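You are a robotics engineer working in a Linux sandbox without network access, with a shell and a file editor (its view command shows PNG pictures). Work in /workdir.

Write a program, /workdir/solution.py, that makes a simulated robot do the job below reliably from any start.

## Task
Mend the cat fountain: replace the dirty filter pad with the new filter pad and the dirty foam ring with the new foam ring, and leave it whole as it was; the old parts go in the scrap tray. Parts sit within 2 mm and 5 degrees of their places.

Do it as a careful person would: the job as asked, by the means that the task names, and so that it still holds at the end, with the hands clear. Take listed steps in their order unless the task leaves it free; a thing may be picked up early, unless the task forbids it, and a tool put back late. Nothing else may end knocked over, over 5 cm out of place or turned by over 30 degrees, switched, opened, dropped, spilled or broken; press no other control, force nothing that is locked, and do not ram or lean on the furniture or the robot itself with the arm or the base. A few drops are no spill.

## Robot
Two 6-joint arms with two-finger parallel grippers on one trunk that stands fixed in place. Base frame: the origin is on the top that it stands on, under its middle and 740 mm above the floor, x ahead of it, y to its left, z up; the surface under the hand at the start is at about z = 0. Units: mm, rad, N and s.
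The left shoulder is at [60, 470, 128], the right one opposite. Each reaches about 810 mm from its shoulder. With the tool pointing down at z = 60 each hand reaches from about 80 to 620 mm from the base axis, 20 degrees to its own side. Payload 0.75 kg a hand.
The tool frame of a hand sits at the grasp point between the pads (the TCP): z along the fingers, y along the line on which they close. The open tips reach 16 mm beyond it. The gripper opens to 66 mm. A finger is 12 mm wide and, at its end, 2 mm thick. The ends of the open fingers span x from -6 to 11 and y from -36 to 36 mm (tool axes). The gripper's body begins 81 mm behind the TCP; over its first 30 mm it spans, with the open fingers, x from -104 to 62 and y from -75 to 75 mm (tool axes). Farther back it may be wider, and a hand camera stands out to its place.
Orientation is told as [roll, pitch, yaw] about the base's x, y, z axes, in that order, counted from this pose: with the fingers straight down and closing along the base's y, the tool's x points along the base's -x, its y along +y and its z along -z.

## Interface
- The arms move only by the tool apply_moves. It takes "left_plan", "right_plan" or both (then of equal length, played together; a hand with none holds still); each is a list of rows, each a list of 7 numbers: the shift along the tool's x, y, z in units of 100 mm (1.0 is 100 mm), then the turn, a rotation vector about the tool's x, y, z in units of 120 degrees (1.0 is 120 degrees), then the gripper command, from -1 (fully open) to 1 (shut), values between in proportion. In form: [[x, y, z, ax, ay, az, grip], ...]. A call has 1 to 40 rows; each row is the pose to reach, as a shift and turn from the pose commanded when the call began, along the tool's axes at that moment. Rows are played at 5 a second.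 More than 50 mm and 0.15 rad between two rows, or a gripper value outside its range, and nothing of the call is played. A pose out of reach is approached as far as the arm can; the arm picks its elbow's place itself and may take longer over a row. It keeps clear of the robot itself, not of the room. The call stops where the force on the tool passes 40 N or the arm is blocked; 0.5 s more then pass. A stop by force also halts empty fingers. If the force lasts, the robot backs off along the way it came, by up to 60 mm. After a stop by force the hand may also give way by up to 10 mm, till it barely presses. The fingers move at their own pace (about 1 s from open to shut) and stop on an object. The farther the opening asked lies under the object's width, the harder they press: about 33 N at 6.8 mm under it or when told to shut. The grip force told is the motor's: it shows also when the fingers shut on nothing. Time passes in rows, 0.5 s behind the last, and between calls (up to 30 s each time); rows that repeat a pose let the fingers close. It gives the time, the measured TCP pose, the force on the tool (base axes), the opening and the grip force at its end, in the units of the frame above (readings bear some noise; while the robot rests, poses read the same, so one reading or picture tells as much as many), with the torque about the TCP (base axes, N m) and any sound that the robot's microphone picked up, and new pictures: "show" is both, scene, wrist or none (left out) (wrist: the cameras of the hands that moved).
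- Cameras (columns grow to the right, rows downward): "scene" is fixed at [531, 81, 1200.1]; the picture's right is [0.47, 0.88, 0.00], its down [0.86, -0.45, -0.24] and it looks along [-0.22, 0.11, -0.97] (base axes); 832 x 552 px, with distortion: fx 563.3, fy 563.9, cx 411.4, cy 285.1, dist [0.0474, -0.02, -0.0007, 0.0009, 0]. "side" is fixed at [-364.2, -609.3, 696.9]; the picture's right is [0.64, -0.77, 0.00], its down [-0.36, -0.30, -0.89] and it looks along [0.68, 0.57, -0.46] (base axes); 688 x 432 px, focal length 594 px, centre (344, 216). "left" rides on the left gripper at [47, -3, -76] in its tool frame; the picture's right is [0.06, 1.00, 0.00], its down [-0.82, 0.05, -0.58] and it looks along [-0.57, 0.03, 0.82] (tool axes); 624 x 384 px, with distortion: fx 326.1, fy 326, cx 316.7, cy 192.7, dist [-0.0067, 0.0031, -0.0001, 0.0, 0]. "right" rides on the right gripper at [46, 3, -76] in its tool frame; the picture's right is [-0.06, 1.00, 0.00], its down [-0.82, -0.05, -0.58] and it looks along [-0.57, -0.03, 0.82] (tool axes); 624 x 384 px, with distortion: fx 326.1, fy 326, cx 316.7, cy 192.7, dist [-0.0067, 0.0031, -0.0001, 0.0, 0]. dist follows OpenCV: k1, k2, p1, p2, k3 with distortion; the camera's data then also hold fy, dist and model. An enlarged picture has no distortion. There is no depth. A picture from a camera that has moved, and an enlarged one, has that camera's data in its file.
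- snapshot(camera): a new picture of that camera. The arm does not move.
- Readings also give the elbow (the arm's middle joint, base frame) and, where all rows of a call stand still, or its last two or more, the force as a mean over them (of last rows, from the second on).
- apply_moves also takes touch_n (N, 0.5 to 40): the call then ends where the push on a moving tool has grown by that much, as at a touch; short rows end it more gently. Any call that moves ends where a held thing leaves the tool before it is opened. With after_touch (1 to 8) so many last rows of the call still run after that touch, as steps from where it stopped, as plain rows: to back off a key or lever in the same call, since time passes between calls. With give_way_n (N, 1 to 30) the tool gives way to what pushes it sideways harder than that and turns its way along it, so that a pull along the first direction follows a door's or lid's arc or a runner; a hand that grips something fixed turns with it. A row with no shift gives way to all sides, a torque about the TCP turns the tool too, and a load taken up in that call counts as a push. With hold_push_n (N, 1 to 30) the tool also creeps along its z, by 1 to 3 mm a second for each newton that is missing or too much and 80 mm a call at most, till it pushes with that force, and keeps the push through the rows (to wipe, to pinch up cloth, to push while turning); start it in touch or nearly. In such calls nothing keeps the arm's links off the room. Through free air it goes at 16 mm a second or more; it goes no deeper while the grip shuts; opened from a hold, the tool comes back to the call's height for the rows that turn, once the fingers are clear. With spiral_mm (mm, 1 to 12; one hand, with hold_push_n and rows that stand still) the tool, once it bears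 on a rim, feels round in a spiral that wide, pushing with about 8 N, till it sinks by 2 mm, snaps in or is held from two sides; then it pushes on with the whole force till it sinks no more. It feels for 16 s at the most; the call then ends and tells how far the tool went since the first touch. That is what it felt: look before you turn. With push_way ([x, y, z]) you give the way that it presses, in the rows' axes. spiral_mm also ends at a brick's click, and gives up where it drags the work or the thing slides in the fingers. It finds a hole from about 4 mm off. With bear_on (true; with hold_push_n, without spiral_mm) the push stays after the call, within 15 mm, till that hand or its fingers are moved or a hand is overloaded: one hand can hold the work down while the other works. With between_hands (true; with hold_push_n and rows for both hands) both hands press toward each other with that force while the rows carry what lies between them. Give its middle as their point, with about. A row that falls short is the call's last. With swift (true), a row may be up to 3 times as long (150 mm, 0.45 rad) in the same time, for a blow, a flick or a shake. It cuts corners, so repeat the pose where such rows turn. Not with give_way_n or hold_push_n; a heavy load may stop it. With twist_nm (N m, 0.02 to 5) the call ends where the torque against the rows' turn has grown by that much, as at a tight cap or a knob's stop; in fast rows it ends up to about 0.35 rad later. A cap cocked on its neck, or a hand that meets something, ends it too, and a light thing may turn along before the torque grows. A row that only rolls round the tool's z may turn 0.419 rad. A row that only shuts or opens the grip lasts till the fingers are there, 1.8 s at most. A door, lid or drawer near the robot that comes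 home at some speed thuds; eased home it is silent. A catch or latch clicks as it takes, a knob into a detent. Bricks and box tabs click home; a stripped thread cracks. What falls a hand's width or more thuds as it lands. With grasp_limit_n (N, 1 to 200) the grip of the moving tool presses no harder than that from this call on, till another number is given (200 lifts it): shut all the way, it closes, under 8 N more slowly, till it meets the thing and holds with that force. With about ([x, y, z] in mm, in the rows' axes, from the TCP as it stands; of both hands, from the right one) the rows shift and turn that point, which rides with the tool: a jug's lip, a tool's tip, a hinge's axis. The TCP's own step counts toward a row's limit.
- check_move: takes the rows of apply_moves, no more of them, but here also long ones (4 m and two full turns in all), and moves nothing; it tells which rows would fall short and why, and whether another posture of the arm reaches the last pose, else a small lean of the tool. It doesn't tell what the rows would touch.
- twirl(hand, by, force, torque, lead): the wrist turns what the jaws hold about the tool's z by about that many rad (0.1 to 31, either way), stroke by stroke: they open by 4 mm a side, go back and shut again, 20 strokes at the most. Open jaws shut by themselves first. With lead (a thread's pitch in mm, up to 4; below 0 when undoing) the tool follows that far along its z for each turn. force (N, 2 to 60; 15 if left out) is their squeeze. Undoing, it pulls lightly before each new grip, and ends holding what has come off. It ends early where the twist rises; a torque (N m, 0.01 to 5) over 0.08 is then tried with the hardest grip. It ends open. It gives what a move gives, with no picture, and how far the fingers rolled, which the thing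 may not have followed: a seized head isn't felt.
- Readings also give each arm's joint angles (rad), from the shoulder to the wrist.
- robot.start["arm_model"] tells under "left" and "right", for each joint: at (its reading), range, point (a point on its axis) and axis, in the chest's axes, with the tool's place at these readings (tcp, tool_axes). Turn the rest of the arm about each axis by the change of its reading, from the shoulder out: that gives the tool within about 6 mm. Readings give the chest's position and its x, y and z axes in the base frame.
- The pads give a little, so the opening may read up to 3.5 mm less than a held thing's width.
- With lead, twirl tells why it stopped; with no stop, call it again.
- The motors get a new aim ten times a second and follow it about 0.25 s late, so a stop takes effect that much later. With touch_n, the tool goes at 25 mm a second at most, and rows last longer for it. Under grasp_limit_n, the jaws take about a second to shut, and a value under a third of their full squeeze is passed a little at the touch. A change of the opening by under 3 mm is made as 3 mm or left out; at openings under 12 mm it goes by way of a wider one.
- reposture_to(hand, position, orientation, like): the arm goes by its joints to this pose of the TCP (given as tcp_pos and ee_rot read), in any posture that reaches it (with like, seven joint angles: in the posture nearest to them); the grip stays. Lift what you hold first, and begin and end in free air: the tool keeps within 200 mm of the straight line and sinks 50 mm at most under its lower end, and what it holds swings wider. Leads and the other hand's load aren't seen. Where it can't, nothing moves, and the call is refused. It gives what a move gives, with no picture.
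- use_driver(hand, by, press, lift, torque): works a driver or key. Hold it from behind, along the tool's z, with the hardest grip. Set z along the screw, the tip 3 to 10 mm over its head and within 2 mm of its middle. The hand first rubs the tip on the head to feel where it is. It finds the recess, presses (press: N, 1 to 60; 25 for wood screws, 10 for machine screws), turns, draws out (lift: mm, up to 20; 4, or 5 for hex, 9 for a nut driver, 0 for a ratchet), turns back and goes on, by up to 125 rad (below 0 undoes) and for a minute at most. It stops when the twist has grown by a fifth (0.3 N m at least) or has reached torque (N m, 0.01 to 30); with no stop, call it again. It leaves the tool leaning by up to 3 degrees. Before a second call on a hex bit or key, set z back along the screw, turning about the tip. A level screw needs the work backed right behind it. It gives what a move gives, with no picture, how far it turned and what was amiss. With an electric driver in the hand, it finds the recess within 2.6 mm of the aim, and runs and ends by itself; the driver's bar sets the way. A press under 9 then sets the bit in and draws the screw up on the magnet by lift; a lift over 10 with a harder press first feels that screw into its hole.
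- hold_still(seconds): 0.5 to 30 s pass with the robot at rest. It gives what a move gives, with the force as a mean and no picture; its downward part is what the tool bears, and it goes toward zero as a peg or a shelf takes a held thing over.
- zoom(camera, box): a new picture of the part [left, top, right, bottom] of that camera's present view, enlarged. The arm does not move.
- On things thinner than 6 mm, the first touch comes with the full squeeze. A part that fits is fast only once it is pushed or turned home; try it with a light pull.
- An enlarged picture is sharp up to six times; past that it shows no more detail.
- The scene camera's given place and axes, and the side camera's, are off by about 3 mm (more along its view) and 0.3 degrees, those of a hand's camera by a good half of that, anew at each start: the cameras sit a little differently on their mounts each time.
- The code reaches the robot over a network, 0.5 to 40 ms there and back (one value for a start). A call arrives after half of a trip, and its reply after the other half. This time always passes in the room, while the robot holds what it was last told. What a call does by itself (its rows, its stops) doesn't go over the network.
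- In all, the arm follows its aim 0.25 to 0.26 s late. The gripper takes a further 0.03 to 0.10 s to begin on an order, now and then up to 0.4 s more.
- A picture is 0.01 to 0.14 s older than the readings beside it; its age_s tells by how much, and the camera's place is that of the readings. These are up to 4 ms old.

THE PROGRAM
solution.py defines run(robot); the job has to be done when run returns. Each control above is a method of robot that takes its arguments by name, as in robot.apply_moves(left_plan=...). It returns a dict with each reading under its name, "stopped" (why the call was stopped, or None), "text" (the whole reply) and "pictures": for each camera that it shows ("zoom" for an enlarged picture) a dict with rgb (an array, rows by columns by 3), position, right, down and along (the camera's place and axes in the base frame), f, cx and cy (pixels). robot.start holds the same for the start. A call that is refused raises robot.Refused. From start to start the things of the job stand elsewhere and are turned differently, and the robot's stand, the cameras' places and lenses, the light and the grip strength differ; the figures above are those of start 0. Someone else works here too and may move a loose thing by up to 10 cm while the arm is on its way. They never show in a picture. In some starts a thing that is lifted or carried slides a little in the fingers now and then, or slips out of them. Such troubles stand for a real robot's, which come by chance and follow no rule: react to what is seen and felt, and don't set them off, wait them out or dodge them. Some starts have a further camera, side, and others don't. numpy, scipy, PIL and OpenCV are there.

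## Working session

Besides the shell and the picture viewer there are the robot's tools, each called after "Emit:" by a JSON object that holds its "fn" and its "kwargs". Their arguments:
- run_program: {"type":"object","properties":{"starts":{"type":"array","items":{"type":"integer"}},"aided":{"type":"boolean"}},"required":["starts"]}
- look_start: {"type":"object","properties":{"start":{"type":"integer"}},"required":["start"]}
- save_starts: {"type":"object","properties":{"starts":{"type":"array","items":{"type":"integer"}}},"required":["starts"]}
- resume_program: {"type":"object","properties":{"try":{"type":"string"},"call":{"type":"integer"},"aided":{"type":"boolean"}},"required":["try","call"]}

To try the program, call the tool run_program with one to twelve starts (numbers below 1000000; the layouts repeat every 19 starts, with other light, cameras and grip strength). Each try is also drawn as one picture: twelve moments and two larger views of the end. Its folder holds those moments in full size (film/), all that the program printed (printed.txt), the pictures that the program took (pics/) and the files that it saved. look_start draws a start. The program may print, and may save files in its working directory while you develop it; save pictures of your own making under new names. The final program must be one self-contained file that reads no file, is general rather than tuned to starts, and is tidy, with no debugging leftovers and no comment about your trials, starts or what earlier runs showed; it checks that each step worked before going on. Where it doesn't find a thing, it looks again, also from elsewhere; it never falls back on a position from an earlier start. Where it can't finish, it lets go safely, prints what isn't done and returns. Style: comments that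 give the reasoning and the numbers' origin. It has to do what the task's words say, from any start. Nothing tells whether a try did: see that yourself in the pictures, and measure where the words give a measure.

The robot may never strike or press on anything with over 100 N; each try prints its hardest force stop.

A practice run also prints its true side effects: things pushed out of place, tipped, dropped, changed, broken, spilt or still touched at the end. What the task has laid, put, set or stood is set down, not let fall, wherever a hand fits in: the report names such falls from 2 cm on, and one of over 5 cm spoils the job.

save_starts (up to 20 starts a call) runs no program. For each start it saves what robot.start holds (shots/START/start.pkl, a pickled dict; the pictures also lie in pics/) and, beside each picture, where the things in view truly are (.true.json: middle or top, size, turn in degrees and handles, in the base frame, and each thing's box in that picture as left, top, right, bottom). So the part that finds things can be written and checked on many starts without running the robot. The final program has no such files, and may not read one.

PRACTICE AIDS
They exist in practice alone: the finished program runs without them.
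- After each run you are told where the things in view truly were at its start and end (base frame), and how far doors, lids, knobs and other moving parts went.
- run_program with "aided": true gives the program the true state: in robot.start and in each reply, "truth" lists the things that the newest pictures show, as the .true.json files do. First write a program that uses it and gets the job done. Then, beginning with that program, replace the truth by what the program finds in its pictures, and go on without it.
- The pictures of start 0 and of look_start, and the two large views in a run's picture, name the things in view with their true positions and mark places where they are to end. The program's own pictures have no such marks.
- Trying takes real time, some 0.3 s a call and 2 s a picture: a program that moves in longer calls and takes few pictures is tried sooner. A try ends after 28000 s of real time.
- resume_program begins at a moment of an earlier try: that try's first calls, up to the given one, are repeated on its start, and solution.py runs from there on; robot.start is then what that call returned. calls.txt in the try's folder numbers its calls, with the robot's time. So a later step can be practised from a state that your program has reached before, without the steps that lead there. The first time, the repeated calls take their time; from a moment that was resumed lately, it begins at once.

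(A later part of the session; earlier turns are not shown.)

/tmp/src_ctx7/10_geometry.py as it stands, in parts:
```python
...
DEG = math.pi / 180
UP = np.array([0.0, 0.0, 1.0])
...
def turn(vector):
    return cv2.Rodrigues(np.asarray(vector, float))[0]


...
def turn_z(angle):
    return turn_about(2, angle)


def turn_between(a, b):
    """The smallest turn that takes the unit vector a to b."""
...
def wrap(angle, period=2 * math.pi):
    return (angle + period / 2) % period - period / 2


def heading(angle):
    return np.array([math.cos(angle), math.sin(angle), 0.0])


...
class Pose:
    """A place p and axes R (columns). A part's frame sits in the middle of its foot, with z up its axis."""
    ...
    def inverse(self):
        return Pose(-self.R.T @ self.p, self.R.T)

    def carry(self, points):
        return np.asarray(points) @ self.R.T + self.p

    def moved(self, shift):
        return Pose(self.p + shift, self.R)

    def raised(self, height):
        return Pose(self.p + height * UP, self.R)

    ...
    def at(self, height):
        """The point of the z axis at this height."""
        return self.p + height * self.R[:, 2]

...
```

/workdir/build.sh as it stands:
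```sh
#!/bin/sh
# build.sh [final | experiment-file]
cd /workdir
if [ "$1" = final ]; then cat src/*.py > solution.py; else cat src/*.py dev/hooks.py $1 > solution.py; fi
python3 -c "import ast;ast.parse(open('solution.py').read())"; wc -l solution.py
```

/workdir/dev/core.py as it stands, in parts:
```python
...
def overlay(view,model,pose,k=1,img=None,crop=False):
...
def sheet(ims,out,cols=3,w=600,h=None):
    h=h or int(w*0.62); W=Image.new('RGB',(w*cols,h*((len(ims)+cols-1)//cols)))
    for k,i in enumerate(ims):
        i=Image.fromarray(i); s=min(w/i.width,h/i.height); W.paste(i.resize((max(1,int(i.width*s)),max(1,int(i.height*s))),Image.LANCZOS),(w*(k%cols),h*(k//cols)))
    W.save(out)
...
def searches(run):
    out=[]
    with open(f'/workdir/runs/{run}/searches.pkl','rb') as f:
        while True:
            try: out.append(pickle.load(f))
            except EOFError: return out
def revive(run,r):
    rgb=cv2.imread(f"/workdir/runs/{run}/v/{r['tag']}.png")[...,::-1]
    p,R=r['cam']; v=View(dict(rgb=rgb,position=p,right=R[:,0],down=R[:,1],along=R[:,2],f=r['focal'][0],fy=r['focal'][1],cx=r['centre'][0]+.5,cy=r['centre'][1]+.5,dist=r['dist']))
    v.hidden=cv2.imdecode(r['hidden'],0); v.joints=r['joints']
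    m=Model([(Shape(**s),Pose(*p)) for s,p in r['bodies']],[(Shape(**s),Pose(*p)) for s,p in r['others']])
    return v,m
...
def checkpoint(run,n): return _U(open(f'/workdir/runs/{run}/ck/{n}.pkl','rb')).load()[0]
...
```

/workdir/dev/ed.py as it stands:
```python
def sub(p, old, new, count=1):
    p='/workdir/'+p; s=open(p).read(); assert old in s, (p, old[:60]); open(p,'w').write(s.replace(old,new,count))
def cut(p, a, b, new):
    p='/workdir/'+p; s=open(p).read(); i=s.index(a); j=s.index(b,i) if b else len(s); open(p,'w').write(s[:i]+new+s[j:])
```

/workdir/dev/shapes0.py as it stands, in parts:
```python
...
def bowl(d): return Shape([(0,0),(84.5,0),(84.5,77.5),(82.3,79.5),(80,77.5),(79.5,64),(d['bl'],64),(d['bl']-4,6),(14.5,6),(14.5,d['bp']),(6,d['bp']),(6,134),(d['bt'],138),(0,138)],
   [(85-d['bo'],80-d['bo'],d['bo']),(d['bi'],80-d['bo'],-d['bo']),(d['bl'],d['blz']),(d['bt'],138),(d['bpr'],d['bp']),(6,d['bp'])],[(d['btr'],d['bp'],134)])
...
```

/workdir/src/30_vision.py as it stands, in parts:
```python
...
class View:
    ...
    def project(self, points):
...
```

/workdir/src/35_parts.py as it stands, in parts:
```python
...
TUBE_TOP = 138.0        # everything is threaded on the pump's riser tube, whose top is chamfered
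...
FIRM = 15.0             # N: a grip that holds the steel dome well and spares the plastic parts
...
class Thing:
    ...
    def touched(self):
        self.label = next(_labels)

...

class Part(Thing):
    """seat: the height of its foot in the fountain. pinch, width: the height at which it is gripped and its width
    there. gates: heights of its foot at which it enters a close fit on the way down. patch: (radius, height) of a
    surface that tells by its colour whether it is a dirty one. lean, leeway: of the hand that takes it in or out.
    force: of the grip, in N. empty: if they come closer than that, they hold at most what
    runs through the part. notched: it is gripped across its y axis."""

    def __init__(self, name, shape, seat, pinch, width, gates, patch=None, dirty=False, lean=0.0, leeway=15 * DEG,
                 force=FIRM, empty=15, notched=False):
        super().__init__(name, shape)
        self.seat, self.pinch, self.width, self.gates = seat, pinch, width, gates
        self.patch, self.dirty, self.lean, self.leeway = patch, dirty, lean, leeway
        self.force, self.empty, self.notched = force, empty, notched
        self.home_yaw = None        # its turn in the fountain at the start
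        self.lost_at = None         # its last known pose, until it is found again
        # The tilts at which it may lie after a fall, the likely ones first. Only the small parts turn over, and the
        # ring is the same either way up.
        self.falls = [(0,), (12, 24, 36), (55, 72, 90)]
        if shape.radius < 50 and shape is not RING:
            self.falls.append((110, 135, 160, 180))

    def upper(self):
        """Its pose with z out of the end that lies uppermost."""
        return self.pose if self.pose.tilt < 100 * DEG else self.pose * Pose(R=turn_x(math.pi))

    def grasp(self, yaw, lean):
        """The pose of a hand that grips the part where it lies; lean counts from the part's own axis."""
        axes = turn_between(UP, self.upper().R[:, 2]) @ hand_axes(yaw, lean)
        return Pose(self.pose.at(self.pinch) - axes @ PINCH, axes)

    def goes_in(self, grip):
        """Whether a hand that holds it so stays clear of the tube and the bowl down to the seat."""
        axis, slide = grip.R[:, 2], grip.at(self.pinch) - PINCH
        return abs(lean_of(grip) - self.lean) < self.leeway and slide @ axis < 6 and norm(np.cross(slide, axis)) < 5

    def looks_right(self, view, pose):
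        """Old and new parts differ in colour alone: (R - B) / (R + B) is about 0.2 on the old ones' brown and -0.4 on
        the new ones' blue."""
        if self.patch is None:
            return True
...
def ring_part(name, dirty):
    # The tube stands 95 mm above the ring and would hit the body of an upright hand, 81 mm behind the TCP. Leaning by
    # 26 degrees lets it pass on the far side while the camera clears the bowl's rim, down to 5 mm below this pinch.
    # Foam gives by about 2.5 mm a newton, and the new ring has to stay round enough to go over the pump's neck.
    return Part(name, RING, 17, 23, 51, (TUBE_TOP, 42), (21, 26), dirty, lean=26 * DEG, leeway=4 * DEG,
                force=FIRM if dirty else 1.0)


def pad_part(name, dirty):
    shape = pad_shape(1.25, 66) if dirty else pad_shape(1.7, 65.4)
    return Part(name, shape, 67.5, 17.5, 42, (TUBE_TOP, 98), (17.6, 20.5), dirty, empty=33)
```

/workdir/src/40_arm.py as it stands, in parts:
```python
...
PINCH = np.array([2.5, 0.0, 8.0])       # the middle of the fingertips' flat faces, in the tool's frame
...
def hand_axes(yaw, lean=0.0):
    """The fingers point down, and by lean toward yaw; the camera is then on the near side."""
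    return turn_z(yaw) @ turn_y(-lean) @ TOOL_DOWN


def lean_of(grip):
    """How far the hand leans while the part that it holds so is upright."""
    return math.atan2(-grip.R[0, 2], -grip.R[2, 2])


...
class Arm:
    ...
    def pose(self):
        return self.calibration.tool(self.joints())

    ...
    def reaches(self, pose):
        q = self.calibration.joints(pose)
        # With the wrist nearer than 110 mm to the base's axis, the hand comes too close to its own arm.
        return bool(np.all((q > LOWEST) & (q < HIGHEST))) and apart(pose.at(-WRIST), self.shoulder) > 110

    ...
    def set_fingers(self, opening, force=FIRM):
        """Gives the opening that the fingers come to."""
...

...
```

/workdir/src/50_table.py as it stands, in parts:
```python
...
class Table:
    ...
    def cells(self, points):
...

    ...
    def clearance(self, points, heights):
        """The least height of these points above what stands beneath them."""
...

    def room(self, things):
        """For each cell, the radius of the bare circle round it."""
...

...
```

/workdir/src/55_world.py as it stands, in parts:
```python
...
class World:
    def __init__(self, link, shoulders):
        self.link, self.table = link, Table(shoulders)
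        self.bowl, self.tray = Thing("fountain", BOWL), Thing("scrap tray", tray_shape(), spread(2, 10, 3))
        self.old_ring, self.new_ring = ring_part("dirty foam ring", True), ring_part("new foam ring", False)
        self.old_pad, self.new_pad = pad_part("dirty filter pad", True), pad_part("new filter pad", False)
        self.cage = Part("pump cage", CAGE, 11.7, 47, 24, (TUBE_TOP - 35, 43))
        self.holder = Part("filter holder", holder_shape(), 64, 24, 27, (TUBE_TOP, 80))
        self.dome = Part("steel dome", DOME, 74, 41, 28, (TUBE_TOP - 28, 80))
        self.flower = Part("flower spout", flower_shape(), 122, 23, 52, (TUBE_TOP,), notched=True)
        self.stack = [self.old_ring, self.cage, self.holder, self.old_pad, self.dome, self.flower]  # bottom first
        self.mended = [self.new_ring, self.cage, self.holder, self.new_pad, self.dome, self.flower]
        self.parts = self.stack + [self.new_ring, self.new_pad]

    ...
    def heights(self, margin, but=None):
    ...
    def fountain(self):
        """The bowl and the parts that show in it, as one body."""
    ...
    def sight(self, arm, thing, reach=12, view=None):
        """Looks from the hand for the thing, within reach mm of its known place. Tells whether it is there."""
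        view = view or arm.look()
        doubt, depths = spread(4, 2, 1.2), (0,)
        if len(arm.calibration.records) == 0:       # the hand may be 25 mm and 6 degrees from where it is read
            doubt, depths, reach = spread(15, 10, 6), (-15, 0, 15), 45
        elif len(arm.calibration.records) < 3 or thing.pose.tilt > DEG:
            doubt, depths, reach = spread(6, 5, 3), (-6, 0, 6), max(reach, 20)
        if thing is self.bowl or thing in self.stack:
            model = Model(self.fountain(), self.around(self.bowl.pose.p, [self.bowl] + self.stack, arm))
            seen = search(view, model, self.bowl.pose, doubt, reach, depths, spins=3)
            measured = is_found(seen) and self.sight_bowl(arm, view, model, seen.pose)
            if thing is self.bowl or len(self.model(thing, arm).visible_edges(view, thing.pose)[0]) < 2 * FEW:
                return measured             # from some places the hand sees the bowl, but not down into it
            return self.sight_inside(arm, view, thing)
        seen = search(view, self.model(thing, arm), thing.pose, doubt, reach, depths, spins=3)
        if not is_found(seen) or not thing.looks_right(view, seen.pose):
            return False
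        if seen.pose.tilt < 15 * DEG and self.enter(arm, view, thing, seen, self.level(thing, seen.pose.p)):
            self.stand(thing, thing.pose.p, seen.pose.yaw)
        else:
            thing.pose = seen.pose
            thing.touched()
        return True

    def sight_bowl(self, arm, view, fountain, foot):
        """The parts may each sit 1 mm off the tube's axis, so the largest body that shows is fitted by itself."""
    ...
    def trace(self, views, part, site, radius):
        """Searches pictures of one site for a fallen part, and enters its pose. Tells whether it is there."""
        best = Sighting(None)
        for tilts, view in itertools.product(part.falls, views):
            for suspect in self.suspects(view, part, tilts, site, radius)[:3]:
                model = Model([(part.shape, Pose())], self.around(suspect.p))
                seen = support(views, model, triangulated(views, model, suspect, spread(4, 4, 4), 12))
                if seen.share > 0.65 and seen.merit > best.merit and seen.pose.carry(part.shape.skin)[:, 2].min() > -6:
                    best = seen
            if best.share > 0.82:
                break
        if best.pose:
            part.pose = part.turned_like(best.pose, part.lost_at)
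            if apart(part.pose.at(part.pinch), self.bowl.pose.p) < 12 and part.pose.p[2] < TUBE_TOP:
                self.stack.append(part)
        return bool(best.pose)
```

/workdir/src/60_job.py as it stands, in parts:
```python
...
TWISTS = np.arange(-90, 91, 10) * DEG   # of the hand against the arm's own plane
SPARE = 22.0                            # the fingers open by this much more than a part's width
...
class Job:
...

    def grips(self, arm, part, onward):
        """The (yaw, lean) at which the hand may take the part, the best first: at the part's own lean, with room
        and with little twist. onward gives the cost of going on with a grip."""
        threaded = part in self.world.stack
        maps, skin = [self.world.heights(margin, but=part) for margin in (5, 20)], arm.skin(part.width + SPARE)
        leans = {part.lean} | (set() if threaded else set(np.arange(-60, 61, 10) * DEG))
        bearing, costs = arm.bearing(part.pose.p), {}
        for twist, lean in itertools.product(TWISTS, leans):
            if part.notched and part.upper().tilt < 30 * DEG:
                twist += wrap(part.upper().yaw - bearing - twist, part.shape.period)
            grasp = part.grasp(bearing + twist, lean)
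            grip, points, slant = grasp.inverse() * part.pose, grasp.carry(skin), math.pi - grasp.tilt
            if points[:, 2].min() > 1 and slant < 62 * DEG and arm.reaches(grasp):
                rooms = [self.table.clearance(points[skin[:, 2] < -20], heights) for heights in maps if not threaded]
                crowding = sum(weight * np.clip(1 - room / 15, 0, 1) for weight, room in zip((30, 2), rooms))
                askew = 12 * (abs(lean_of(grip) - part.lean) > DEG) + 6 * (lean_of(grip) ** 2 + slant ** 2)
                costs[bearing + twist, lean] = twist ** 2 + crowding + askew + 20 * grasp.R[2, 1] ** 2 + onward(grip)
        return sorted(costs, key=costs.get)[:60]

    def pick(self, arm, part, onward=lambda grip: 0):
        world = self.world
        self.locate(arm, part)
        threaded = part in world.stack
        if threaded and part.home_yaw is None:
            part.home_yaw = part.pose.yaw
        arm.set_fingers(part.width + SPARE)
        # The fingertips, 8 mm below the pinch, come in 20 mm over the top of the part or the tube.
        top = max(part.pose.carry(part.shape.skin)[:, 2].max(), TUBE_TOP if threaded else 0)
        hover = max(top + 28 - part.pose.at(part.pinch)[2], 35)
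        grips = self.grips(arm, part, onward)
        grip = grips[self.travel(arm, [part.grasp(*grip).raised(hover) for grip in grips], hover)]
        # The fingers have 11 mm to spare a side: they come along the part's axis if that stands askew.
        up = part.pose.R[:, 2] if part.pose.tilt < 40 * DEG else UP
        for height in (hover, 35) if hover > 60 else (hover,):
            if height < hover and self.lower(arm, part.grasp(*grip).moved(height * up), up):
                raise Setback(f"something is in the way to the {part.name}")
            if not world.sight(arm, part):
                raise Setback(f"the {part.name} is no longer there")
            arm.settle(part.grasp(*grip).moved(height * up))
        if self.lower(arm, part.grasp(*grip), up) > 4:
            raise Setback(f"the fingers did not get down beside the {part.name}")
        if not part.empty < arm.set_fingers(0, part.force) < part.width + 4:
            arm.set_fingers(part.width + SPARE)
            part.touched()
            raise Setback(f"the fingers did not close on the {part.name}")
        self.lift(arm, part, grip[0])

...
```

```bash
cd /workdir; dev/lg 037_start30 100 173 'SYNC|search|GAUGE|SUPPORT|!! (fetch|park|recover|rise|install)|rest|take_over|fetch|rise' | head -30 | cut -c1-220
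```

```text
101 set_fingers (66.0,) -> 65.5 gf0.0
104 along <H[75.61 151.79 133.45] lean0.0 yaw-88> off[-0.1 0.19 -0.58] [-0.11 -0.04 0.36] F[1.2 -2. 4.7] w65.5
108 along <H[42.12 134.05 133.45] lean0.0 yaw-28> off[0.77 0.7 1.06] [0.11 -0.03 -0.22] F[0.5 9.7 -3.2] w65.5
112 along <H[107.73 131.65 133.45] lean0.0 yaw-148> off[0.39 1.24 -0.85] [0.09 0.14 0.15] F[-1.5 8.5 -1.8] w65.5
113 trace (v028,v029,v030) flower spout [74.23 113.91] 46.10
113 = True <[79.01 130.61 6.8] tilt52.2 yaw-33.3> true[82. 121. 19.] foot-19.0 tilt52 yaw-52.0
113 park flower spout
113 pick left flower spout .
113 locate left flower spout
116 along <H[80.73 154.86 75.76] lean15.0 yaw-87> off[0.35 -0.27 -0.47] [-0.19 0.05 0.06] F[0.3 -1.7 5.5] w65.5
117 sight left flower spout 20 v031
117 = True <[78.58 135.55 3.38] tilt52.8 yaw-29.6> true[82. 121. 19.] foot-19.0 tilt52 yaw-52.0
118 set_fingers (74.0,) -> 65.5 gf0.1
119 !! pick NoWay the left arm has no way there
121 recover
121 park flower spout
121 pick left flower spout .
121 locate left flower spout
124 along <H[80.31 159.7 72.2] lean15.0 yaw-87> off[-0.31 -0.41 0.68] [-0.01 -0.04 -0.4] F[-0.1 -0.3 5.4] w65.5
125 sight left flower spout 20 v032
125 = True <[78.5 136.51 4.04] tilt53.1 yaw-30.8> true[82. 121. 19.] foot-19.0 tilt52 yaw-52.0
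126 set_fingers (74.0,) -> 65.5 gf0.1
127 !! pick NoWay the left arm has no way there
129 recover
130 along <H[80.01 159.7 77.55] lean14.9 yaw-87> off[-0.02 -0.89 -0.44] [0.17 0.01 0.] F[-0.3 0.1 -7.5] w65.5
130 park flower spout
130 pick left flower spout .
130 locate left flower spout
133 along <H[80.17 160.6 72.79] lean15.0 yaw-87> off[0.34 0.59 -0.1] [-0.02 0.05 0.33] F[0.3 1. 1.7] w65.5
134 sight left flower spout 20 v033
```

```bash
cd /workdir; grep -n "\.pinch\|\.width" src/*.py | grep -v "self.width\|view.width" | cut -c1-170
```

```text
src/35_parts.py:112:        return Pose(self.pose.at(self.pinch) - axes @ PINCH, axes)
src/35_parts.py:116:        axis, slide = grip.R[:, 2], grip.at(self.pinch) - PINCH
src/55_world.py:93:                and apart(pose.at(part.pinch), self.bowl.pose.p) < (3 if self.dome in self.stack else 2))
src/55_world.py:198:            self.stand(part, pose.at(part.pinch), pose.yaw)
src/55_world.py:295:            if apart(part.pose.at(part.pinch), self.bowl.pose.p) < 12 and part.pose.p[2] < TUBE_TOP:
src/60_job.py:193:        maps, skin = [self.world.heights(margin, but=part) for margin in (5, 20)], arm.skin(part.width + SPARE)
src/60_job.py:214:        arm.set_fingers(part.width + SPARE)
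src/60_job.py:217:        hover = max(top + 28 - part.pose.at(part.pinch)[2], 35)
src/60_job.py:230:        if not part.empty < arm.set_fingers(0, part.force) < part.width + 4:
src/60_job.py:231:            arm.set_fingers(part.width + SPARE)
src/60_job.py:242:        arm.grip = grip.moved([0, -grip.at(part.pinch)[1], 0])      # closing brings it to the middle
src/60_job.py:258:            shape = Squeezed(RING, min(1, (width + 1.2) / part.width))      # the pads give by 1.2 mm
src/60_job.py:269:            arm.set_fingers(part.width + SPARE)
src/60_job.py:276:        arm.set_fingers(part.width + SPARE)
src/60_job.py:313:        heights, skin = self.world.heights(margin), arm.skin(part.width + SPARE)
src/60_job.py:446:        self.let_go(arm, seat, max(TUBE_TOP + 28 - part.seat - part.pinch, 45))
```

```bash
cd /workdir; cat > /tmp/p.py <<'E'
exec(open('/workdir/dev/ed.py').read())
cut('src/35_parts.py','class Part(Thing):','    def goes_in(','''class Part(Thing):
    """seat: the height of its foot in the fountain.
    hold: the height at which it is gripped and its width there. foot_hold: the same for a part that may land on its
        head. notched: it is gripped across its y axis.
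    gates: heights of its foot at which it enters a close fit on the way down.
    patch: (radius, height) of a surface that tells by its colour whether it is a dirty one.
    lean, leeway: of the hand that takes it in or out. force: of the grip, in N.
    empty: fingers that come closer than this hold at most what runs through the part."""

    def __init__(self, name, shape, seat, hold, gates, foot_hold=None, notched=False, patch=None, dirty=False,
                 lean=0.0, leeway=15 * DEG, force=FIRM, empty=15):
        super().__init__(name, shape)
        self.seat, self.gates, self.patch, self.dirty = seat, gates, patch, dirty
        self.hold, self.foot_hold, self.notched = hold, foot_hold, notched
        self.pinch, self.width = hold
        self.lean, self.leeway, self.force, self.empty = lean, leeway, force, empty
        self.home_yaw = None        # its turn in the fountain at the start
        self.lost_at = None         # its last known pose, until it is found again

    def falls(self):
        """The tilts at which it may lie after a fall, in groups, the likely ones first (degrees)."""
        return [(0,), (12, 24, 36), (55, 72, 90)] + ([(180,), (110, 135, 160)] if self.foot_hold else [])

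    def on_its_head(self):
        return bool(self.foot_hold) and self.pose.tilt > 110 * DEG

    def grasp(self, yaw, lean):
        """The pose of a hand that grips the part where it lies; lean counts from the part's own axis."""
        axes = turn_between(UP, self.pose.R[:, 2] * (-1 if self.on_its_head() else 1)) @ hand_axes(yaw, lean)
        return Pose(self.pose.at(self.pinch) - axes @ PINCH, axes)

''')
sub('src/35_parts.py','''RING, 17, 23, 51, (TUBE_TOP, 42), (21, 26), dirty, lean=26 * DEG, leeway=4 * DEG,
                force=FIRM if dirty else 1.0)''','''RING, 17, (23, 51), (TUBE_TOP, 42), patch=(21, 26), dirty=dirty, lean=26 * DEG, leeway=4 * DEG,
                force=FIRM if dirty else 1.0)''')
sub('src/35_parts.py','67.5, 17.5, 42, (TUBE_TOP, 98), (17.6, 20.5), dirty, empty=33)','67.5, (17.5, 42), (TUBE_TOP, 98), patch=(17.6, 20.5), dirty=dirty, empty=33)')
sub('src/55_world.py','CAGE, 11.7, 47, 24, (TUBE_TOP - 35, 43))','CAGE, 11.7, (47, 24), (TUBE_TOP - 35, 43), foot_hold=(6, 60))')
sub('src/55_world.py','64, 24, 27, (TUBE_TOP, 80))','64, (24, 27), (TUBE_TOP, 80))')
sub('src/55_world.py','74, 41, 28, (TUBE_TOP - 28, 80))','74, (41, 28), (TUBE_TOP - 28, 80))')
sub('src/55_world.py','122, 23, 52, (TUBE_TOP,), notched=True)','122, (23, 52), (TUBE_TOP,), foot_hold=(6, 23), notched=True)')
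sub('src/55_world.py','itertools.product(part.falls, views)','itertools.product(part.falls(), views)')
sub('src/55_world.py','''        else:
            thing.pose = seen.pose
            thing.touched()
        return True
''','''        else:       # one picture tells the distance badly, but a fallen part that nearly touches the table lies on it
            gap, ray = seen.pose.carry(thing.shape.skin)[:, 2].min(), seen.pose.p - view.camera.p
            thing.pose = seen.pose.moved(-ray * gap / ray[2]) if gap < 5 else seen.pose
            thing.touched()
        return True
''')
cut('src/60_job.py','    def grips(self, arm, part, onward):','    def pick(','''    def grips(self, arm, part, onward):
        """The (yaw, lean) at which the hand can take the part, the best first: at the part's own lean, with room and
        with little twist. onward gives the cost of going on with a grip. In the fountain, the part's own lean is the
        one that has room."""
        threaded, upright = part in self.world.stack, part.pose.tilt < 30 * DEG
        maps = [self.world.heights(margin, but=part) for margin in (0, 5, 20)]
        skin, bearing, costs = arm.skin(part.width + SPARE), arm.bearing(part.pose.p), {}
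        leans = {part.lean} | (set() if threaded else set(np.arange(-60, 61, 10) * DEG))
        for twist, lean in itertools.product(TWISTS if upright else np.arange(-150, 151, 10) * DEG, leans):
            if part.notched and upright:
                twist += wrap(part.pose.yaw - bearing - twist, part.shape.period)
            grasp = part.grasp(bearing + twist, lean)
            grip, points = grasp.inverse() * part.pose, grasp.carry(skin)
            rooms = [np.inf if threaded else self.table.clearance(points[skin[:, 2] < -20], heights) for heights in maps]
            if points[:, 2].min() > 1 and rooms[0] > 3 and grasp.tilt > 118 * DEG and arm.reaches(grasp):
                crowding = np.clip(1 - np.array(rooms[1:]) / 15, 0, 1) @ [30, 2]
                slant = 0 if part.on_its_head() else math.pi - grasp.tilt
                askew = 12 * (lean != part.lean) * upright + 6 * (lean_of(grip) ** 2 + slant ** 2)
                costs[bearing + twist, lean] = twist ** 2 + crowding + askew + 20 * grasp.R[2, 1] ** 2 + onward(grip)
        return sorted(costs, key=costs.get)[:60]

''')
sub('src/60_job.py','''        arm.set_fingers(part.width + SPARE)
        # The fingertips, 8 mm''','''        part.pinch, part.width = part.foot_hold if part.on_its_head() else part.hold
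        arm.set_fingers(part.width + SPARE)
        # The fingertips, 8 mm''')
E
python3 /tmp/p.py; cat > /tmp/a.py <<'E'
exec(open('/workdir/dev/core.py').read())
import os
# feasibility of grips for fallen flowers, offline
def mc(run):
    n=sorted(int(f[:-4]) for f in os.listdir(f'/workdir/runs/{run}/ck'))[1]
    job=checkpoint(run,n); w=job.world; arm=job.left; old=w.flower
    part=World(None,[job.left.shoulder,job.right.shoulder]).flower; w.stack.remove(old); old.pose=None
    rng=np.random.default_rng(0); res={52:[],180:[]}
    for k in range(60):
        tilt=[52,180][k%2]; d=rng.uniform(104,200); p=w.bowl.pose.p+d*heading(rng.uniform(0,7))
        R=turn(tilt*DEG*heading(rng.uniform(0,7)))@turn_z(rng.uniform(0,7)); pose=Pose(p-R@[0,0,17],R); pose=pose.raised(-pose.carry(part.shape.skin)[:,2].min())
        if w.heights(25)[w.table.cells(p)]>0 and d>115: continue
        part.pose=pose; part.pinch,part.width=part.foot_hold if part.on_its_head() else part.hold
        g=job.grips(arm,part,lambda g:0)
        res[tilt].append((round(d),len(g),round(lean_of(part.grasp(*g[0]).inverse()*pose)/DEG) if g else None))
    for t in res: print(run,t,sorted(res[t],key=lambda x:x[0]))
mc('037_start32'); mc('037_start33')
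E
python3 /tmp/a.py
```

```text
037_start32 52 [(112, 0, None), (112, 0, None), (115, 28, 30), (117, 8, -60), (118, 0, None), (130, 1, -50), (133, 0, None), (135, 0, None), (137, 5, -60), (141, 7, -30), (143, 15, 30), (146, 7, -50), (147, 47, 30), (152, 43, 30), (153, 23, 30), (154, 9, 50), (156, 16, -40), (159, 0, None), (163, 16, 50), (168, 18, 40), (173, 21, -40), (177, 44, -30), (183, 21, 30), (187, 6, -40), (187, 10, -40), (188, 22, 50), (189, 13, -40)]
037_start32 180 [(105, 45, -130), (105, 40, 140), (107, 60, -130), (108, 54, 140), (110, 57, 140), (123, 60, -130), (129, 55, -130), (134, 60, -130), (139, 60, -130), (142, 60, -130), (143, 60, -130), (144, 60, -130), (144, 60, -130), (150, 60, -130), (151, 60, -130), (157, 60, 140), (158, 60, -130), (159, 60, 140), (164, 60, -130), (170, 60, -130), (182, 60, -130), (182, 25, -130), (186, 60, -130), (188, 60, -130), (193, 60, -130)]
037_start33 52 [(112, 0, None), (112, 0, None), (115, 15, 30), (117, 8, -60), (118, 0, None), (130, 0, None), (133, 0, None), (137, 0, None), (141, 17, -10), (143, 12, 40), (146, 6, -50), (152, 18, 40), (154, 11, 50), (156, 13, -40), (159, 59, -30), (163, 18, 60), (165, 9, 60), (168, 13, 40), (173, 19, -40), (183, 11, 40), (187, 9, -50)]
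037_start33 180 [(105, 50, -130), (105, 21, 150), (107, 60, -130), (108, 17, 150), (110, 19, 150), (123, 60, 150), (129, 60, -130), (139, 60, -130), (142, 60, -130), (144, 60, -140), (151, 60, -130), (157, 23, 150), (158, 17, 150), (159, 47, 140), (164, 60, -130), (169, 60, -130), (170, 60, -130), (178, 60, -130), (182, 60, -130), (186, 60, -130), (187, 60, -130), (188, 60, -130), (192, 60, -130), (193, 60, -130), (195, 60, -130)]
```

```bash
cd /workdir; ./build.sh dev/e8.py
```

```text
2099 solution.py
```

Emit:
{"fn": "run_program", "kwargs": {"starts": [30,31,32,33,34,35], "aided": true}}

```text
start 30: the program ran to its end; ended at 246 s after 160 calls; force stops 0; side effects: cf flower on the floor; picture: runs/038_start30/film.png
truly, at the start (base frame, mm): cat fountain bowl middle [251.0, 158.0, 69.0], turned -73.0 degrees; foam ring middle [412.0, 284.0, 13.0], turned -31.0 degrees; filter pad middle [293.0, 468.0, 11.0], turned 32.0 degrees; steel dome middle [251.0, 158.0, 98.0], turned -73.0 degrees; flower spout middle [251.0, 158.0, 139.0], turned -73.0 degrees; scrap tray top [440.0, -120.0, 4.0], turned -90.0 degrees; leaflet middle [590.0, 307.0, 133.0], turned -86.0 degrees
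truly, at the end (base frame, mm): cat fountain bowl middle [251.0, 158.0, 69.0], turned -73.0 degrees; foam ring middle [412.0, 284.0, 13.0], turned -31.0 degrees; filter pad middle [293.0, 468.0, 11.0], turned 32.0 degrees; steel dome middle [251.0, 157.0, 98.0], turned -73.0 degrees; flower spout middle [21.0, -843.0, -721.0], turned -106.0 degrees; scrap tray top [440.0, -120.0, 4.0], turned -90.0 degrees; leaflet middle [590.0, 307.0, 133.0], turned -86.0 degrees
park miss False true [21.0, -843.0, -721.0] 52
 miss False true [21.0, -843.0, -721.0] 52
 DEAD the flower spout fell and is nowhere to be seen
calls 160 time 246 cpu 466

start 31: the program ran to its end; ended at 299 s after 174 calls; force stops 0; side effects: none; picture: runs/038_start31/film.png
truly, at the start (base frame, mm): cat fountain bowl middle [111.0, 142.0, 69.0], turned -90.0 degrees; foam ring middle [296.0, 122.0, 13.0], turned 169.0 degrees; filter pad middle [225.0, 388.0, 11.0], turned -109.0 degrees; steel dome middle [111.0, 142.0, 98.0], turned -90.0 degrees; flower spout middle [111.0, 142.0, 139.0], turned -90.0 degrees; scrap tray top [340.0, -120.0, 4.0], turned -90.0 degrees; leaflet middle [486.0, 259.0, 133.0], turned -91.0 degrees
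truly, at the end (base frame, mm): cat fountain bowl middle [111.0, 142.0, 69.0], turned -90.0 degrees; foam ring middle [296.0, 122.0, 13.0], turned 169.0 degrees; filter pad middle [225.0, 388.0, 11.0], turned -109.0 degrees; steel dome middle [111.0, 142.0, 98.0], turned -90.0 degrees; flower spout middle [-36.0, 137.0, 19.0], turned 140.0 degrees; scrap tray top [340.0, -120.0, 4.0], turned -90.0 degrees
park miss False true [-83.0, 216.0, 17.0] 180
 found ([-94.0, 216.0, 18.0], 178) true [-83.0, 216.0, 17.0] 180
 DEAD the left arm has no way there
calls 174 time 299 cpu 354

start 32: the program ran to its end; ended at 388 s after 230 calls; force stops 0; side effects: cf flower is still touched; picture: runs/038_start32/film.png
truly, at the start (base frame, mm): cat fountain bowl middle [194.0, 215.0, 69.0], turned -79.0 degrees; foam ring middle [444.0, 179.0, 13.0], turned -128.0 degrees; filter pad middle [344.0, 414.0, 11.0], turned 89.0 degrees; steel dome middle [194.0, 215.0, 98.0], turned -79.0 degrees; flower spout middle [194.0, 215.0, 139.0], turned -79.0 degrees; scrap tray top [440.0, -120.0, 4.0], turned -90.0 degrees
truly, at the end (base frame, mm): cat fountain bowl middle [194.0, 215.0, 69.0], turned -79.0 degrees; foam ring middle [451.0, 175.0, 13.0], turned -127.0 degrees; filter pad middle [344.0, 414.0, 11.0], turned 89.0 degrees; steel dome middle [194.0, 215.0, 98.0], turned -79.0 degrees; flower spout middle [52.0, 176.0, 83.0], turned -93.0 degrees; scrap tray top [440.0, -120.0, 4.0], turned -90.0 degrees
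park miss False true [395.0, 189.0, 17.0] 180
 found ([391.0, 192.0, 17.0], 180) true [395.0, 189.0, 17.0] 180
 found ([46.0, 183.0, 18.0], 52) true [50.0, 179.0, 19.0] 52
 DEAD the left arm has no way there
calls 230 time 388 cpu 406

start 33: the program ran to its end; ended at 974 s after 540 calls; force stops 0; side effects: cat fountain leaflet is still touched; picture: runs/038_start33/film.png
truly, at the start (base frame, mm): cat fountain bowl middle [185.0, 95.0, 69.0], turned -90.0 degrees; foam ring middle [213.0, 261.0, 13.0], turned -168.0 degrees; filter pad middle [283.0, 533.0, 11.0], turned 51.0 degrees; steel dome middle [185.0, 95.0, 98.0], turned -90.0 degrees; flower spout middle [185.0, 95.0, 139.0], turned -90.0 degrees; scrap tray top [390.0, -120.0, 4.0], turned -90.0 degrees; leaflet middle [540.0, 243.0, 133.0], turned -91.0 degrees
truly, at the end (base frame, mm): cat fountain bowl middle [185.0, 95.0, 69.0], turned -90.0 degrees; foam ring middle [213.0, 261.0, 13.0], turned -168.0 degrees; filter pad middle [283.0, 533.0, 11.0], turned 51.0 degrees; steel dome middle [184.0, 95.0, 98.0], turned -90.0 degrees; flower spout middle [376.0, 294.0, 17.0], turned 85.0 degrees; scrap tray top [390.0, -120.0, 4.0], turned -90.0 degrees; leaflet middle [534.0, 277.0, 133.0], turned -94.0 degrees; scrap tray middle [390.0, -120.0, 15.0], turned -90.0 degrees
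park miss False true [376.0, 294.0, 17.0] 180
 found ([388.0, 45.0, 33.0], 52) true [376.0, 294.0, 17.0] 180
 miss False true [376.0, 294.0, 17.0] 180
 found ([423.0, -249.0, 38.0], 156) true [376.0, 294.0, 17.0] 180
 found ([404.0, -218.0, 32.0], 33) true [376.0, 294.0, 17.0] 180
 miss False true [376.0, 294.0, 17.0] 180
 found ([403.0, -247.0, 16.0], 25) true [376.0, 294.0, 17.0] 180
 found ([452.0, -33.0, 56.0], 62) true [376.0, 294.0, 17.0] 180
 DEAD the flower spout is not to be seen
calls 540 time 974 cpu 1873

start 34: the program ran to its end; ended at 226 s after 165 calls; force stops 0; side effects: cf flower is still touched; picture: runs/038_start34/film.png
truly, at the start (base frame, mm): cat fountain bowl middle [204.0, 108.0, 69.0], turned -132.0 degrees; foam ring middle [283.0, 321.0, 13.0], turned 37.0 degrees; filter pad middle [266.0, 460.0, 11.0], turned -15.0 degrees; steel dome middle [204.0, 108.0, 98.0], turned -132.0 degrees; flower spout middle [204.0, 108.0, 139.0], turned -132.0 degrees; scrap tray top [440.0, -120.0, 4.0], turned -90.0 degrees; leaflet middle [568.0, 251.0, 133.0], turned -89.0 degrees
truly, at the end (base frame, mm): cat fountain bowl middle [204.0, 108.0, 69.0], turned -132.0 degrees; foam ring middle [283.0, 321.0, 13.0], turned 37.0 degrees; filter pad middle [266.0, 460.0, 11.0], turned -15.0 degrees; steel dome middle [204.0, 108.0, 98.0], turned -132.0 degrees; flower spout middle [429.0, 174.0, 79.0], turned -73.0 degrees; scrap tray top [440.0, -120.0, 4.0], turned -90.0 degrees; leaflet middle [568.0, 251.0, 133.0], turned -89.0 degrees; scrap tray middle [440.0, -120.0, 15.0], turned -90.0 degrees
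park found ([434.0, 176.0, 18.0], 52) true [432.0, 173.0, 19.0] 52
 DEAD the left arm has no way there
calls 165 time 226 cpu 60

start 35: the program ran to its end; ended at 295 s after 211 calls; force stops 0; side effects: cf flower is still touched; picture: runs/038_start35/film.png
truly, at the start (base frame, mm): cat fountain bowl middle [185.0, 147.0, 69.0], turned -128.0 degrees; foam ring middle [340.0, 348.0, 13.0], turned 113.0 degrees; filter pad middle [401.0, 580.0, 11.0], turned 166.0 degrees; steel dome middle [185.0, 147.0, 98.0], turned -128.0 degrees; flower spout middle [185.0, 147.0, 139.0], turned -128.0 degrees; scrap tray top [440.0, -120.0, 4.0], turned -90.0 degrees; leaflet middle [604.0, 230.0, 133.0], turned -90.0 degrees
truly, at the end (base frame, mm): cat fountain bowl middle [185.0, 147.0, 69.0], turned -128.0 degrees; foam ring middle [340.0, 348.0, 13.0], turned 113.0 degrees; filter pad middle [401.0, 580.0, 11.0], turned 166.0 degrees; steel dome middle [185.0, 147.0, 98.0], turned -128.0 degrees; flower spout middle [320.0, 152.0, 81.0], turned -68.0 degrees; scrap tray top [440.0, -120.0, 4.0], turned -90.0 degrees; leaflet middle [604.0, 230.0, 133.0], turned -90.0 degrees; scrap tray middle [440.0, -120.0, 15.0], turned -90.0 degrees
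park found ([321.0, 143.0, 16.0], 1) true [323.0, 148.0, 17.0] 0
install found ([318.0, 148.0, 20.0], 53) true [320.0, 153.0, 19.0] 54
 DEAD the left arm has no way there
calls 211 time 295 cpu 73
```

```bash
cd /workdir; for d in runs/03[78]_*; do awk -v d=$d '/ trace \(/{best=0; bl=""; n=0} /SUPPORT/{match($0,/share[0-9.]+/); s=substr($0,RSTART+5,4); match($0,/ n[0-9]+/); c=substr($0,RSTART+2,RLENGTH-2); m=s*s*c; n++; if(m>best){best=m; bl=$0}} /= (True|False).*true\[/&&t{ sub(/.*SUPPORT/,"",bl); k=$0; sub(/.*true/,"true",k); r=($0~/= True/)?"T":"F"; print substr(d,6,11), r, bl, k; t=0} / trace \(/{t=1}' $d/log.txt; done | sed -E 's/  */ /g; s/\[ /[/g; s/\.[0-9]+([] ])/\1/g; s/yaw[-0-9.]*//g; s/foot[-0-9.]*//' | sed -E 's/share0/share/' | cut -c1-130 | head -40; grep -h SUPPORT runs/038_start33/log.txt | sed -E 's/  */ /g' | sort -k1,1n -s | awk '{print}' | grep -E "share0\.(6[5-9]|[7-9])" | cut -c1-120 | head -12
```

```text
037_start30 T [<[79 130 6 ] tilt52 > share n403] true[82. 121. 19.]  tilt52 
037_start31 T [<[219 188 -0] tilt0 > share n377] true[230. 195. 17.]  tilt0 
037_start31 T [<H[290 114 31] lean3 > share n202] true[302. 122. 17.]  tilt180 
037_start32 T [<[308 232 8] tilt52 > share n360] true[310. 216. 19.]  tilt52 
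037_start33 T [<[403 127 7] tilt51 > share n376] true[387. 125. 19.]  tilt52 
037_start33 T [<H[63 56 32] lean2 > share n316] true[59. 55. 17.]  tilt180 
037_start34 F [<[428 97 -14] tilt3 > share n298] true[425. 95. 17.]  tilt180 
037_start34 T [<H[426 98 33] lean5 > share n313] true[425. 95. 17.]  tilt180 
037_start34 F [<[113 207 -15] tilt1 > share n326] true[110. 204. 17.]  tilt180 
037_start34 T [<[113 206 -16] tilt3 > share n313] true[110. 204. 17.]  tilt180 
037_start35 T [<[328 139 0] tilt0 > share n377] true[331. 145. 17.]  tilt0 
037_start35 T [<[300 150 3] tilt43 > share n216] true[294. 164. 19.]  tilt52 
038_start30 F [<H[207 186 15] lean71 > share n108] true[21. -843. -721.]  tilt52 
038_start30 F [<[475 195 4] tilt55 > share n207] true[21. -843. -721.]  tilt52 
038_start31 F [<[-93 215 -16] tilt0 > share n343] true[-83. 216. 17.]  tilt180 
038_start31 T [<[-94 216 -16] tilt1 > share n282] true[-83. 216. 17.]  tilt180 
038_start32 F [<[391 189 -15] tilt5 > share n264] true[395. 189. 17.]  tilt180 
038_start32 T [<H[390 191 33] lean0 > share n270] true[395. 189. 17.]  tilt180 
038_start32 T [<[33 180 8] tilt52 > share n404] true[50. 179. 19.]  tilt52 
038_start33 F [<[379 297 -15] tilt2 > share n314] true[376. 294. 17.]  tilt180 
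038_start33 T [<[387 57 22] tilt51 > share n242] true[376. 294. 17.]  tilt180 
038_start33 F [<[469 -235 -22] tilt68 > share n259] true[376. 294. 17.]  tilt180 
038_start33 T [<H[422 -255 53] lean24 > share n265] true[376. 294. 17.]  tilt180 
038_start33 T [<[403 -208 18] tilt33 > share n252] true[376. 294. 17.]  tilt180 
038_start33 F [<H[513 -179 17] lean67 > share n277] true[376. 294. 17.]  tilt180 
038_start33 T [<[403 -240 0] tilt24 > share n267] true[376. 294. 17.]  tilt180 
038_start33 T [<[437 -33 48] tilt62 > share n238] true[376. 294. 17.]  tilt180 
038_start34 T [<[422 169 8] tilt52 > share n400] true[432. 173. 19.]  tilt52 
038_start35 T [<[321 142 -0 ] tilt0 > share n374] true[323. 148. 17.]  tilt0 
038_start35 T [<[330 146 9] tilt53 > share n377] true[320. 153. 19.]  tilt54 
 109 147.7 16s SUPPORT [<[379.8 297.81 -15.47] tilt2.4 yaw-4.0> share0.77 n313]
 109 147.7 17s SUPPORT [<[379.77 297.84 -15.48] tilt2.3 yaw-4.0> share0.75 n308]
 109 147.7 17s SUPPORT [<[379.79 297.82 -15.48] tilt2.4 yaw-4.0> share0.76 n310]
 109 147.7 20s SUPPORT [<[379.75 297.85 -15.46] tilt2.3 yaw-4.0> share0.76 n309]
 109 147.7 20s SUPPORT [<[379.76 297.83 -15.45] tilt2.4 yaw-4.0> share0.77 n314]
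 109 147.7 21s SUPPORT [<[379.79 297.81 -15.49] tilt2.4 yaw56.0> share0.77 n314]
 109 147.7 23s SUPPORT [<[379.77 297.81 -15.47] tilt2.4 yaw55.9> share0.77 n314]
 109 147.7 24s SUPPORT [<[379.75 297.85 -15.46] tilt2.3 yaw-4.0> share0.76 n311]
 109 147.7 25s SUPPORT [<[379.73 297.88 -15.46] tilt2.2 yaw-4.1> share0.77 n314]
 109 147.7 31s SUPPORT [<[379.78 297.85 -15.47] tilt2.3 yaw-4.1> share0.76 n312]
 109 147.7 39s SUPPORT [<[379.75 297.85 -15.47] tilt2.2 yaw-4.1> share0.77 n313]
 109 147.7 39s SUPPORT [<[379.8 297.81 -15.47] tilt2.4 yaw-4.0> share0.76 n312]
```

```bash
cd /workdir; for s in 32 34 35; do grep -E "= grip" runs/038_start$s/log.txt | tail -1 | sed -E 's/  */ /g' | cut -c1-160; done; dev/lg 038_start31 135 174 'SYNC|search|GAUGE|SUPPORT|!! (fetch|park|recover|rise|install)|rest|take_over|fetch|rise' | tail -22 | head -14 | cut -c1-170
```

```text
 229 386.4 405s = grip pinch[-1.94 0.08 2.02] axis[ 43.91 -0.12 -36.8 ] true[ 52. 176. 82.] foot44.0 tilt52 yaw-93.0
 164 224.1 59s = grip pinch[-0.14 -0.07 0.93] axis[-49.49 0.17 -28.88] true[429. 174. 78.] foot41.0 tilt53 yaw-73.0
 210 293.5 72s = grip pinch[-1.95 0.07 0.37] axis[ 49.55 -0.82 -28.76] true[320. 152. 81.] foot40.0 tilt54 yaw-68.0
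163 along <H[-58. 139.4 88.86] lean48.6 yaw-160> off[-0.17 -0.5 -2.13] [-0.01 -0.02 0.12] F[0.5 1.5 -7.4] w44.6
163 trace flower spout
164 !! trace NoWay the left arm has no way there
166 recover
166 trace flower spout
167 !! trace NoWay the left arm has no way there
169 recover
169 trace flower spout
170 !! trace NoWay the left arm has no way there
170 recover
170 trace flower spout
171 !! trace NoWay the left arm has no way there
171 recover
171 trace flower spout
```

```bash
cd /workdir; grep -h SUPPORT runs/038_start33/log.txt | sed -E 's/  */ /g' | awk '$1>109' | grep -E "share0\.(6[5-9]|[7-9])" | cut -c1-120 | awk '!s[$1]++' | head -12;  grep -h SUPPORT runs/038_start33/log.txt | sed -E 's/  */ /g' | awk '$1==109' | grep "<H" | cut -c1-120 | head -5; grep " trace (" runs/038_start33/log.txt | cut -c1-120 | head -3
cat > /tmp/a.py <<'E'
exec(open('/workdir/dev/core.py').read())
from scipy.optimize import minimize
ims=[]
for run,tags in (('038_start33',('v028','v029','v030')),('038_start32',('v028','v029','v030'))):
  S=searches(run)
  for tag in tags:
    r=max([r for r in S if r['tag']==tag],key=lambda r:r['share']**2*r['count']); v,m=revive(run,r); p=Pose(*r['pose'])
    print(run,tag,round(r['share'],2),p.p,round(p.tilt/DEG))
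    c=v.project(p.at(25)); k=4; h=60
    big=cv2.resize(v.rgb,None,fx=k,fy=k,interpolation=cv2.INTER_CUBIC)
    a=np.maximum((c-h)*k,0).astype(int); b=((c+h)*k).astype(int); ims.append(overlay(v,m,p,k,big)[a[1]:b[1],a[0]:b[0]])
sheet(ims,'/tmp/m.png',3,480,480)
E
python3 /tmp/a.py
```

```text
 122 194.6 215s SUPPORT [<[387.67 57.97 22.94] tilt51.8 yaw24.9> share0.69 n242]
 288 473.9 680s SUPPORT [<[ 406.94 -248.3 -2.58] tilt24.5 yaw-9.7> share0.66 n249]
 353 592.6 898s SUPPORT [<[ 403.94 -208.94 18.34] tilt33.5 yaw40.0> share0.66 n252]
 455 791.7 1446s SUPPORT [<[ 403.17 -240.19 0.85] tilt24.9 yaw-46.0> share0.72 n267]
 493 880.2 1717s SUPPORT [<H[471.07 -18.4 -18.73] lean88.2 yaw-160> share0.70 n134]
 109 147.7 83s SUPPORT [<H[378.28 299.25 36.74] lean2.6 yaw176> share0.56 n266]
 109 147.7 84s SUPPORT [<H[378.29 299.24 36.67] lean2.6 yaw176> share0.56 n263]
 109 147.7 84s SUPPORT [<H[378.28 299.19 36.63] lean2.7 yaw176> share0.55 n260]
 109 147.7 86s SUPPORT [<H[378.31 299.26 36.7 ] lean2.7 yaw176> share0.56 n264]
 109 147.7 87s SUPPORT [<H[378.29 299.25 36.71] lean2.7 yaw176> share0.55 n260]
 109  147.7    14s       trace (v028,v029,v030) flower spout [381.94 299.76] 46.10
 122  194.6   119s       trace (v031,v032,v033) flower spout [338.31 126.2   70.04] 130
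 251  392.6   373s       trace (v054,v055,v056) flower spout [ 454.93 -217.57    4.  ] 130
038_start33 v028 0.82 [378.18 298.7  -13.47] 1
038_start33 v029 0.82 [377.   296.42 -11.04] 3
038_start33 v030 0.83 [379.1  298.57 -13.93] 1
038_start32 v028 0.72 [387.67 193.8   38.39] 173
038_start32 v029 0.79 [388.28 190.2  -11.72] 1
038_start32 v030 0.81 [390.43 189.13  29.86] 179
```

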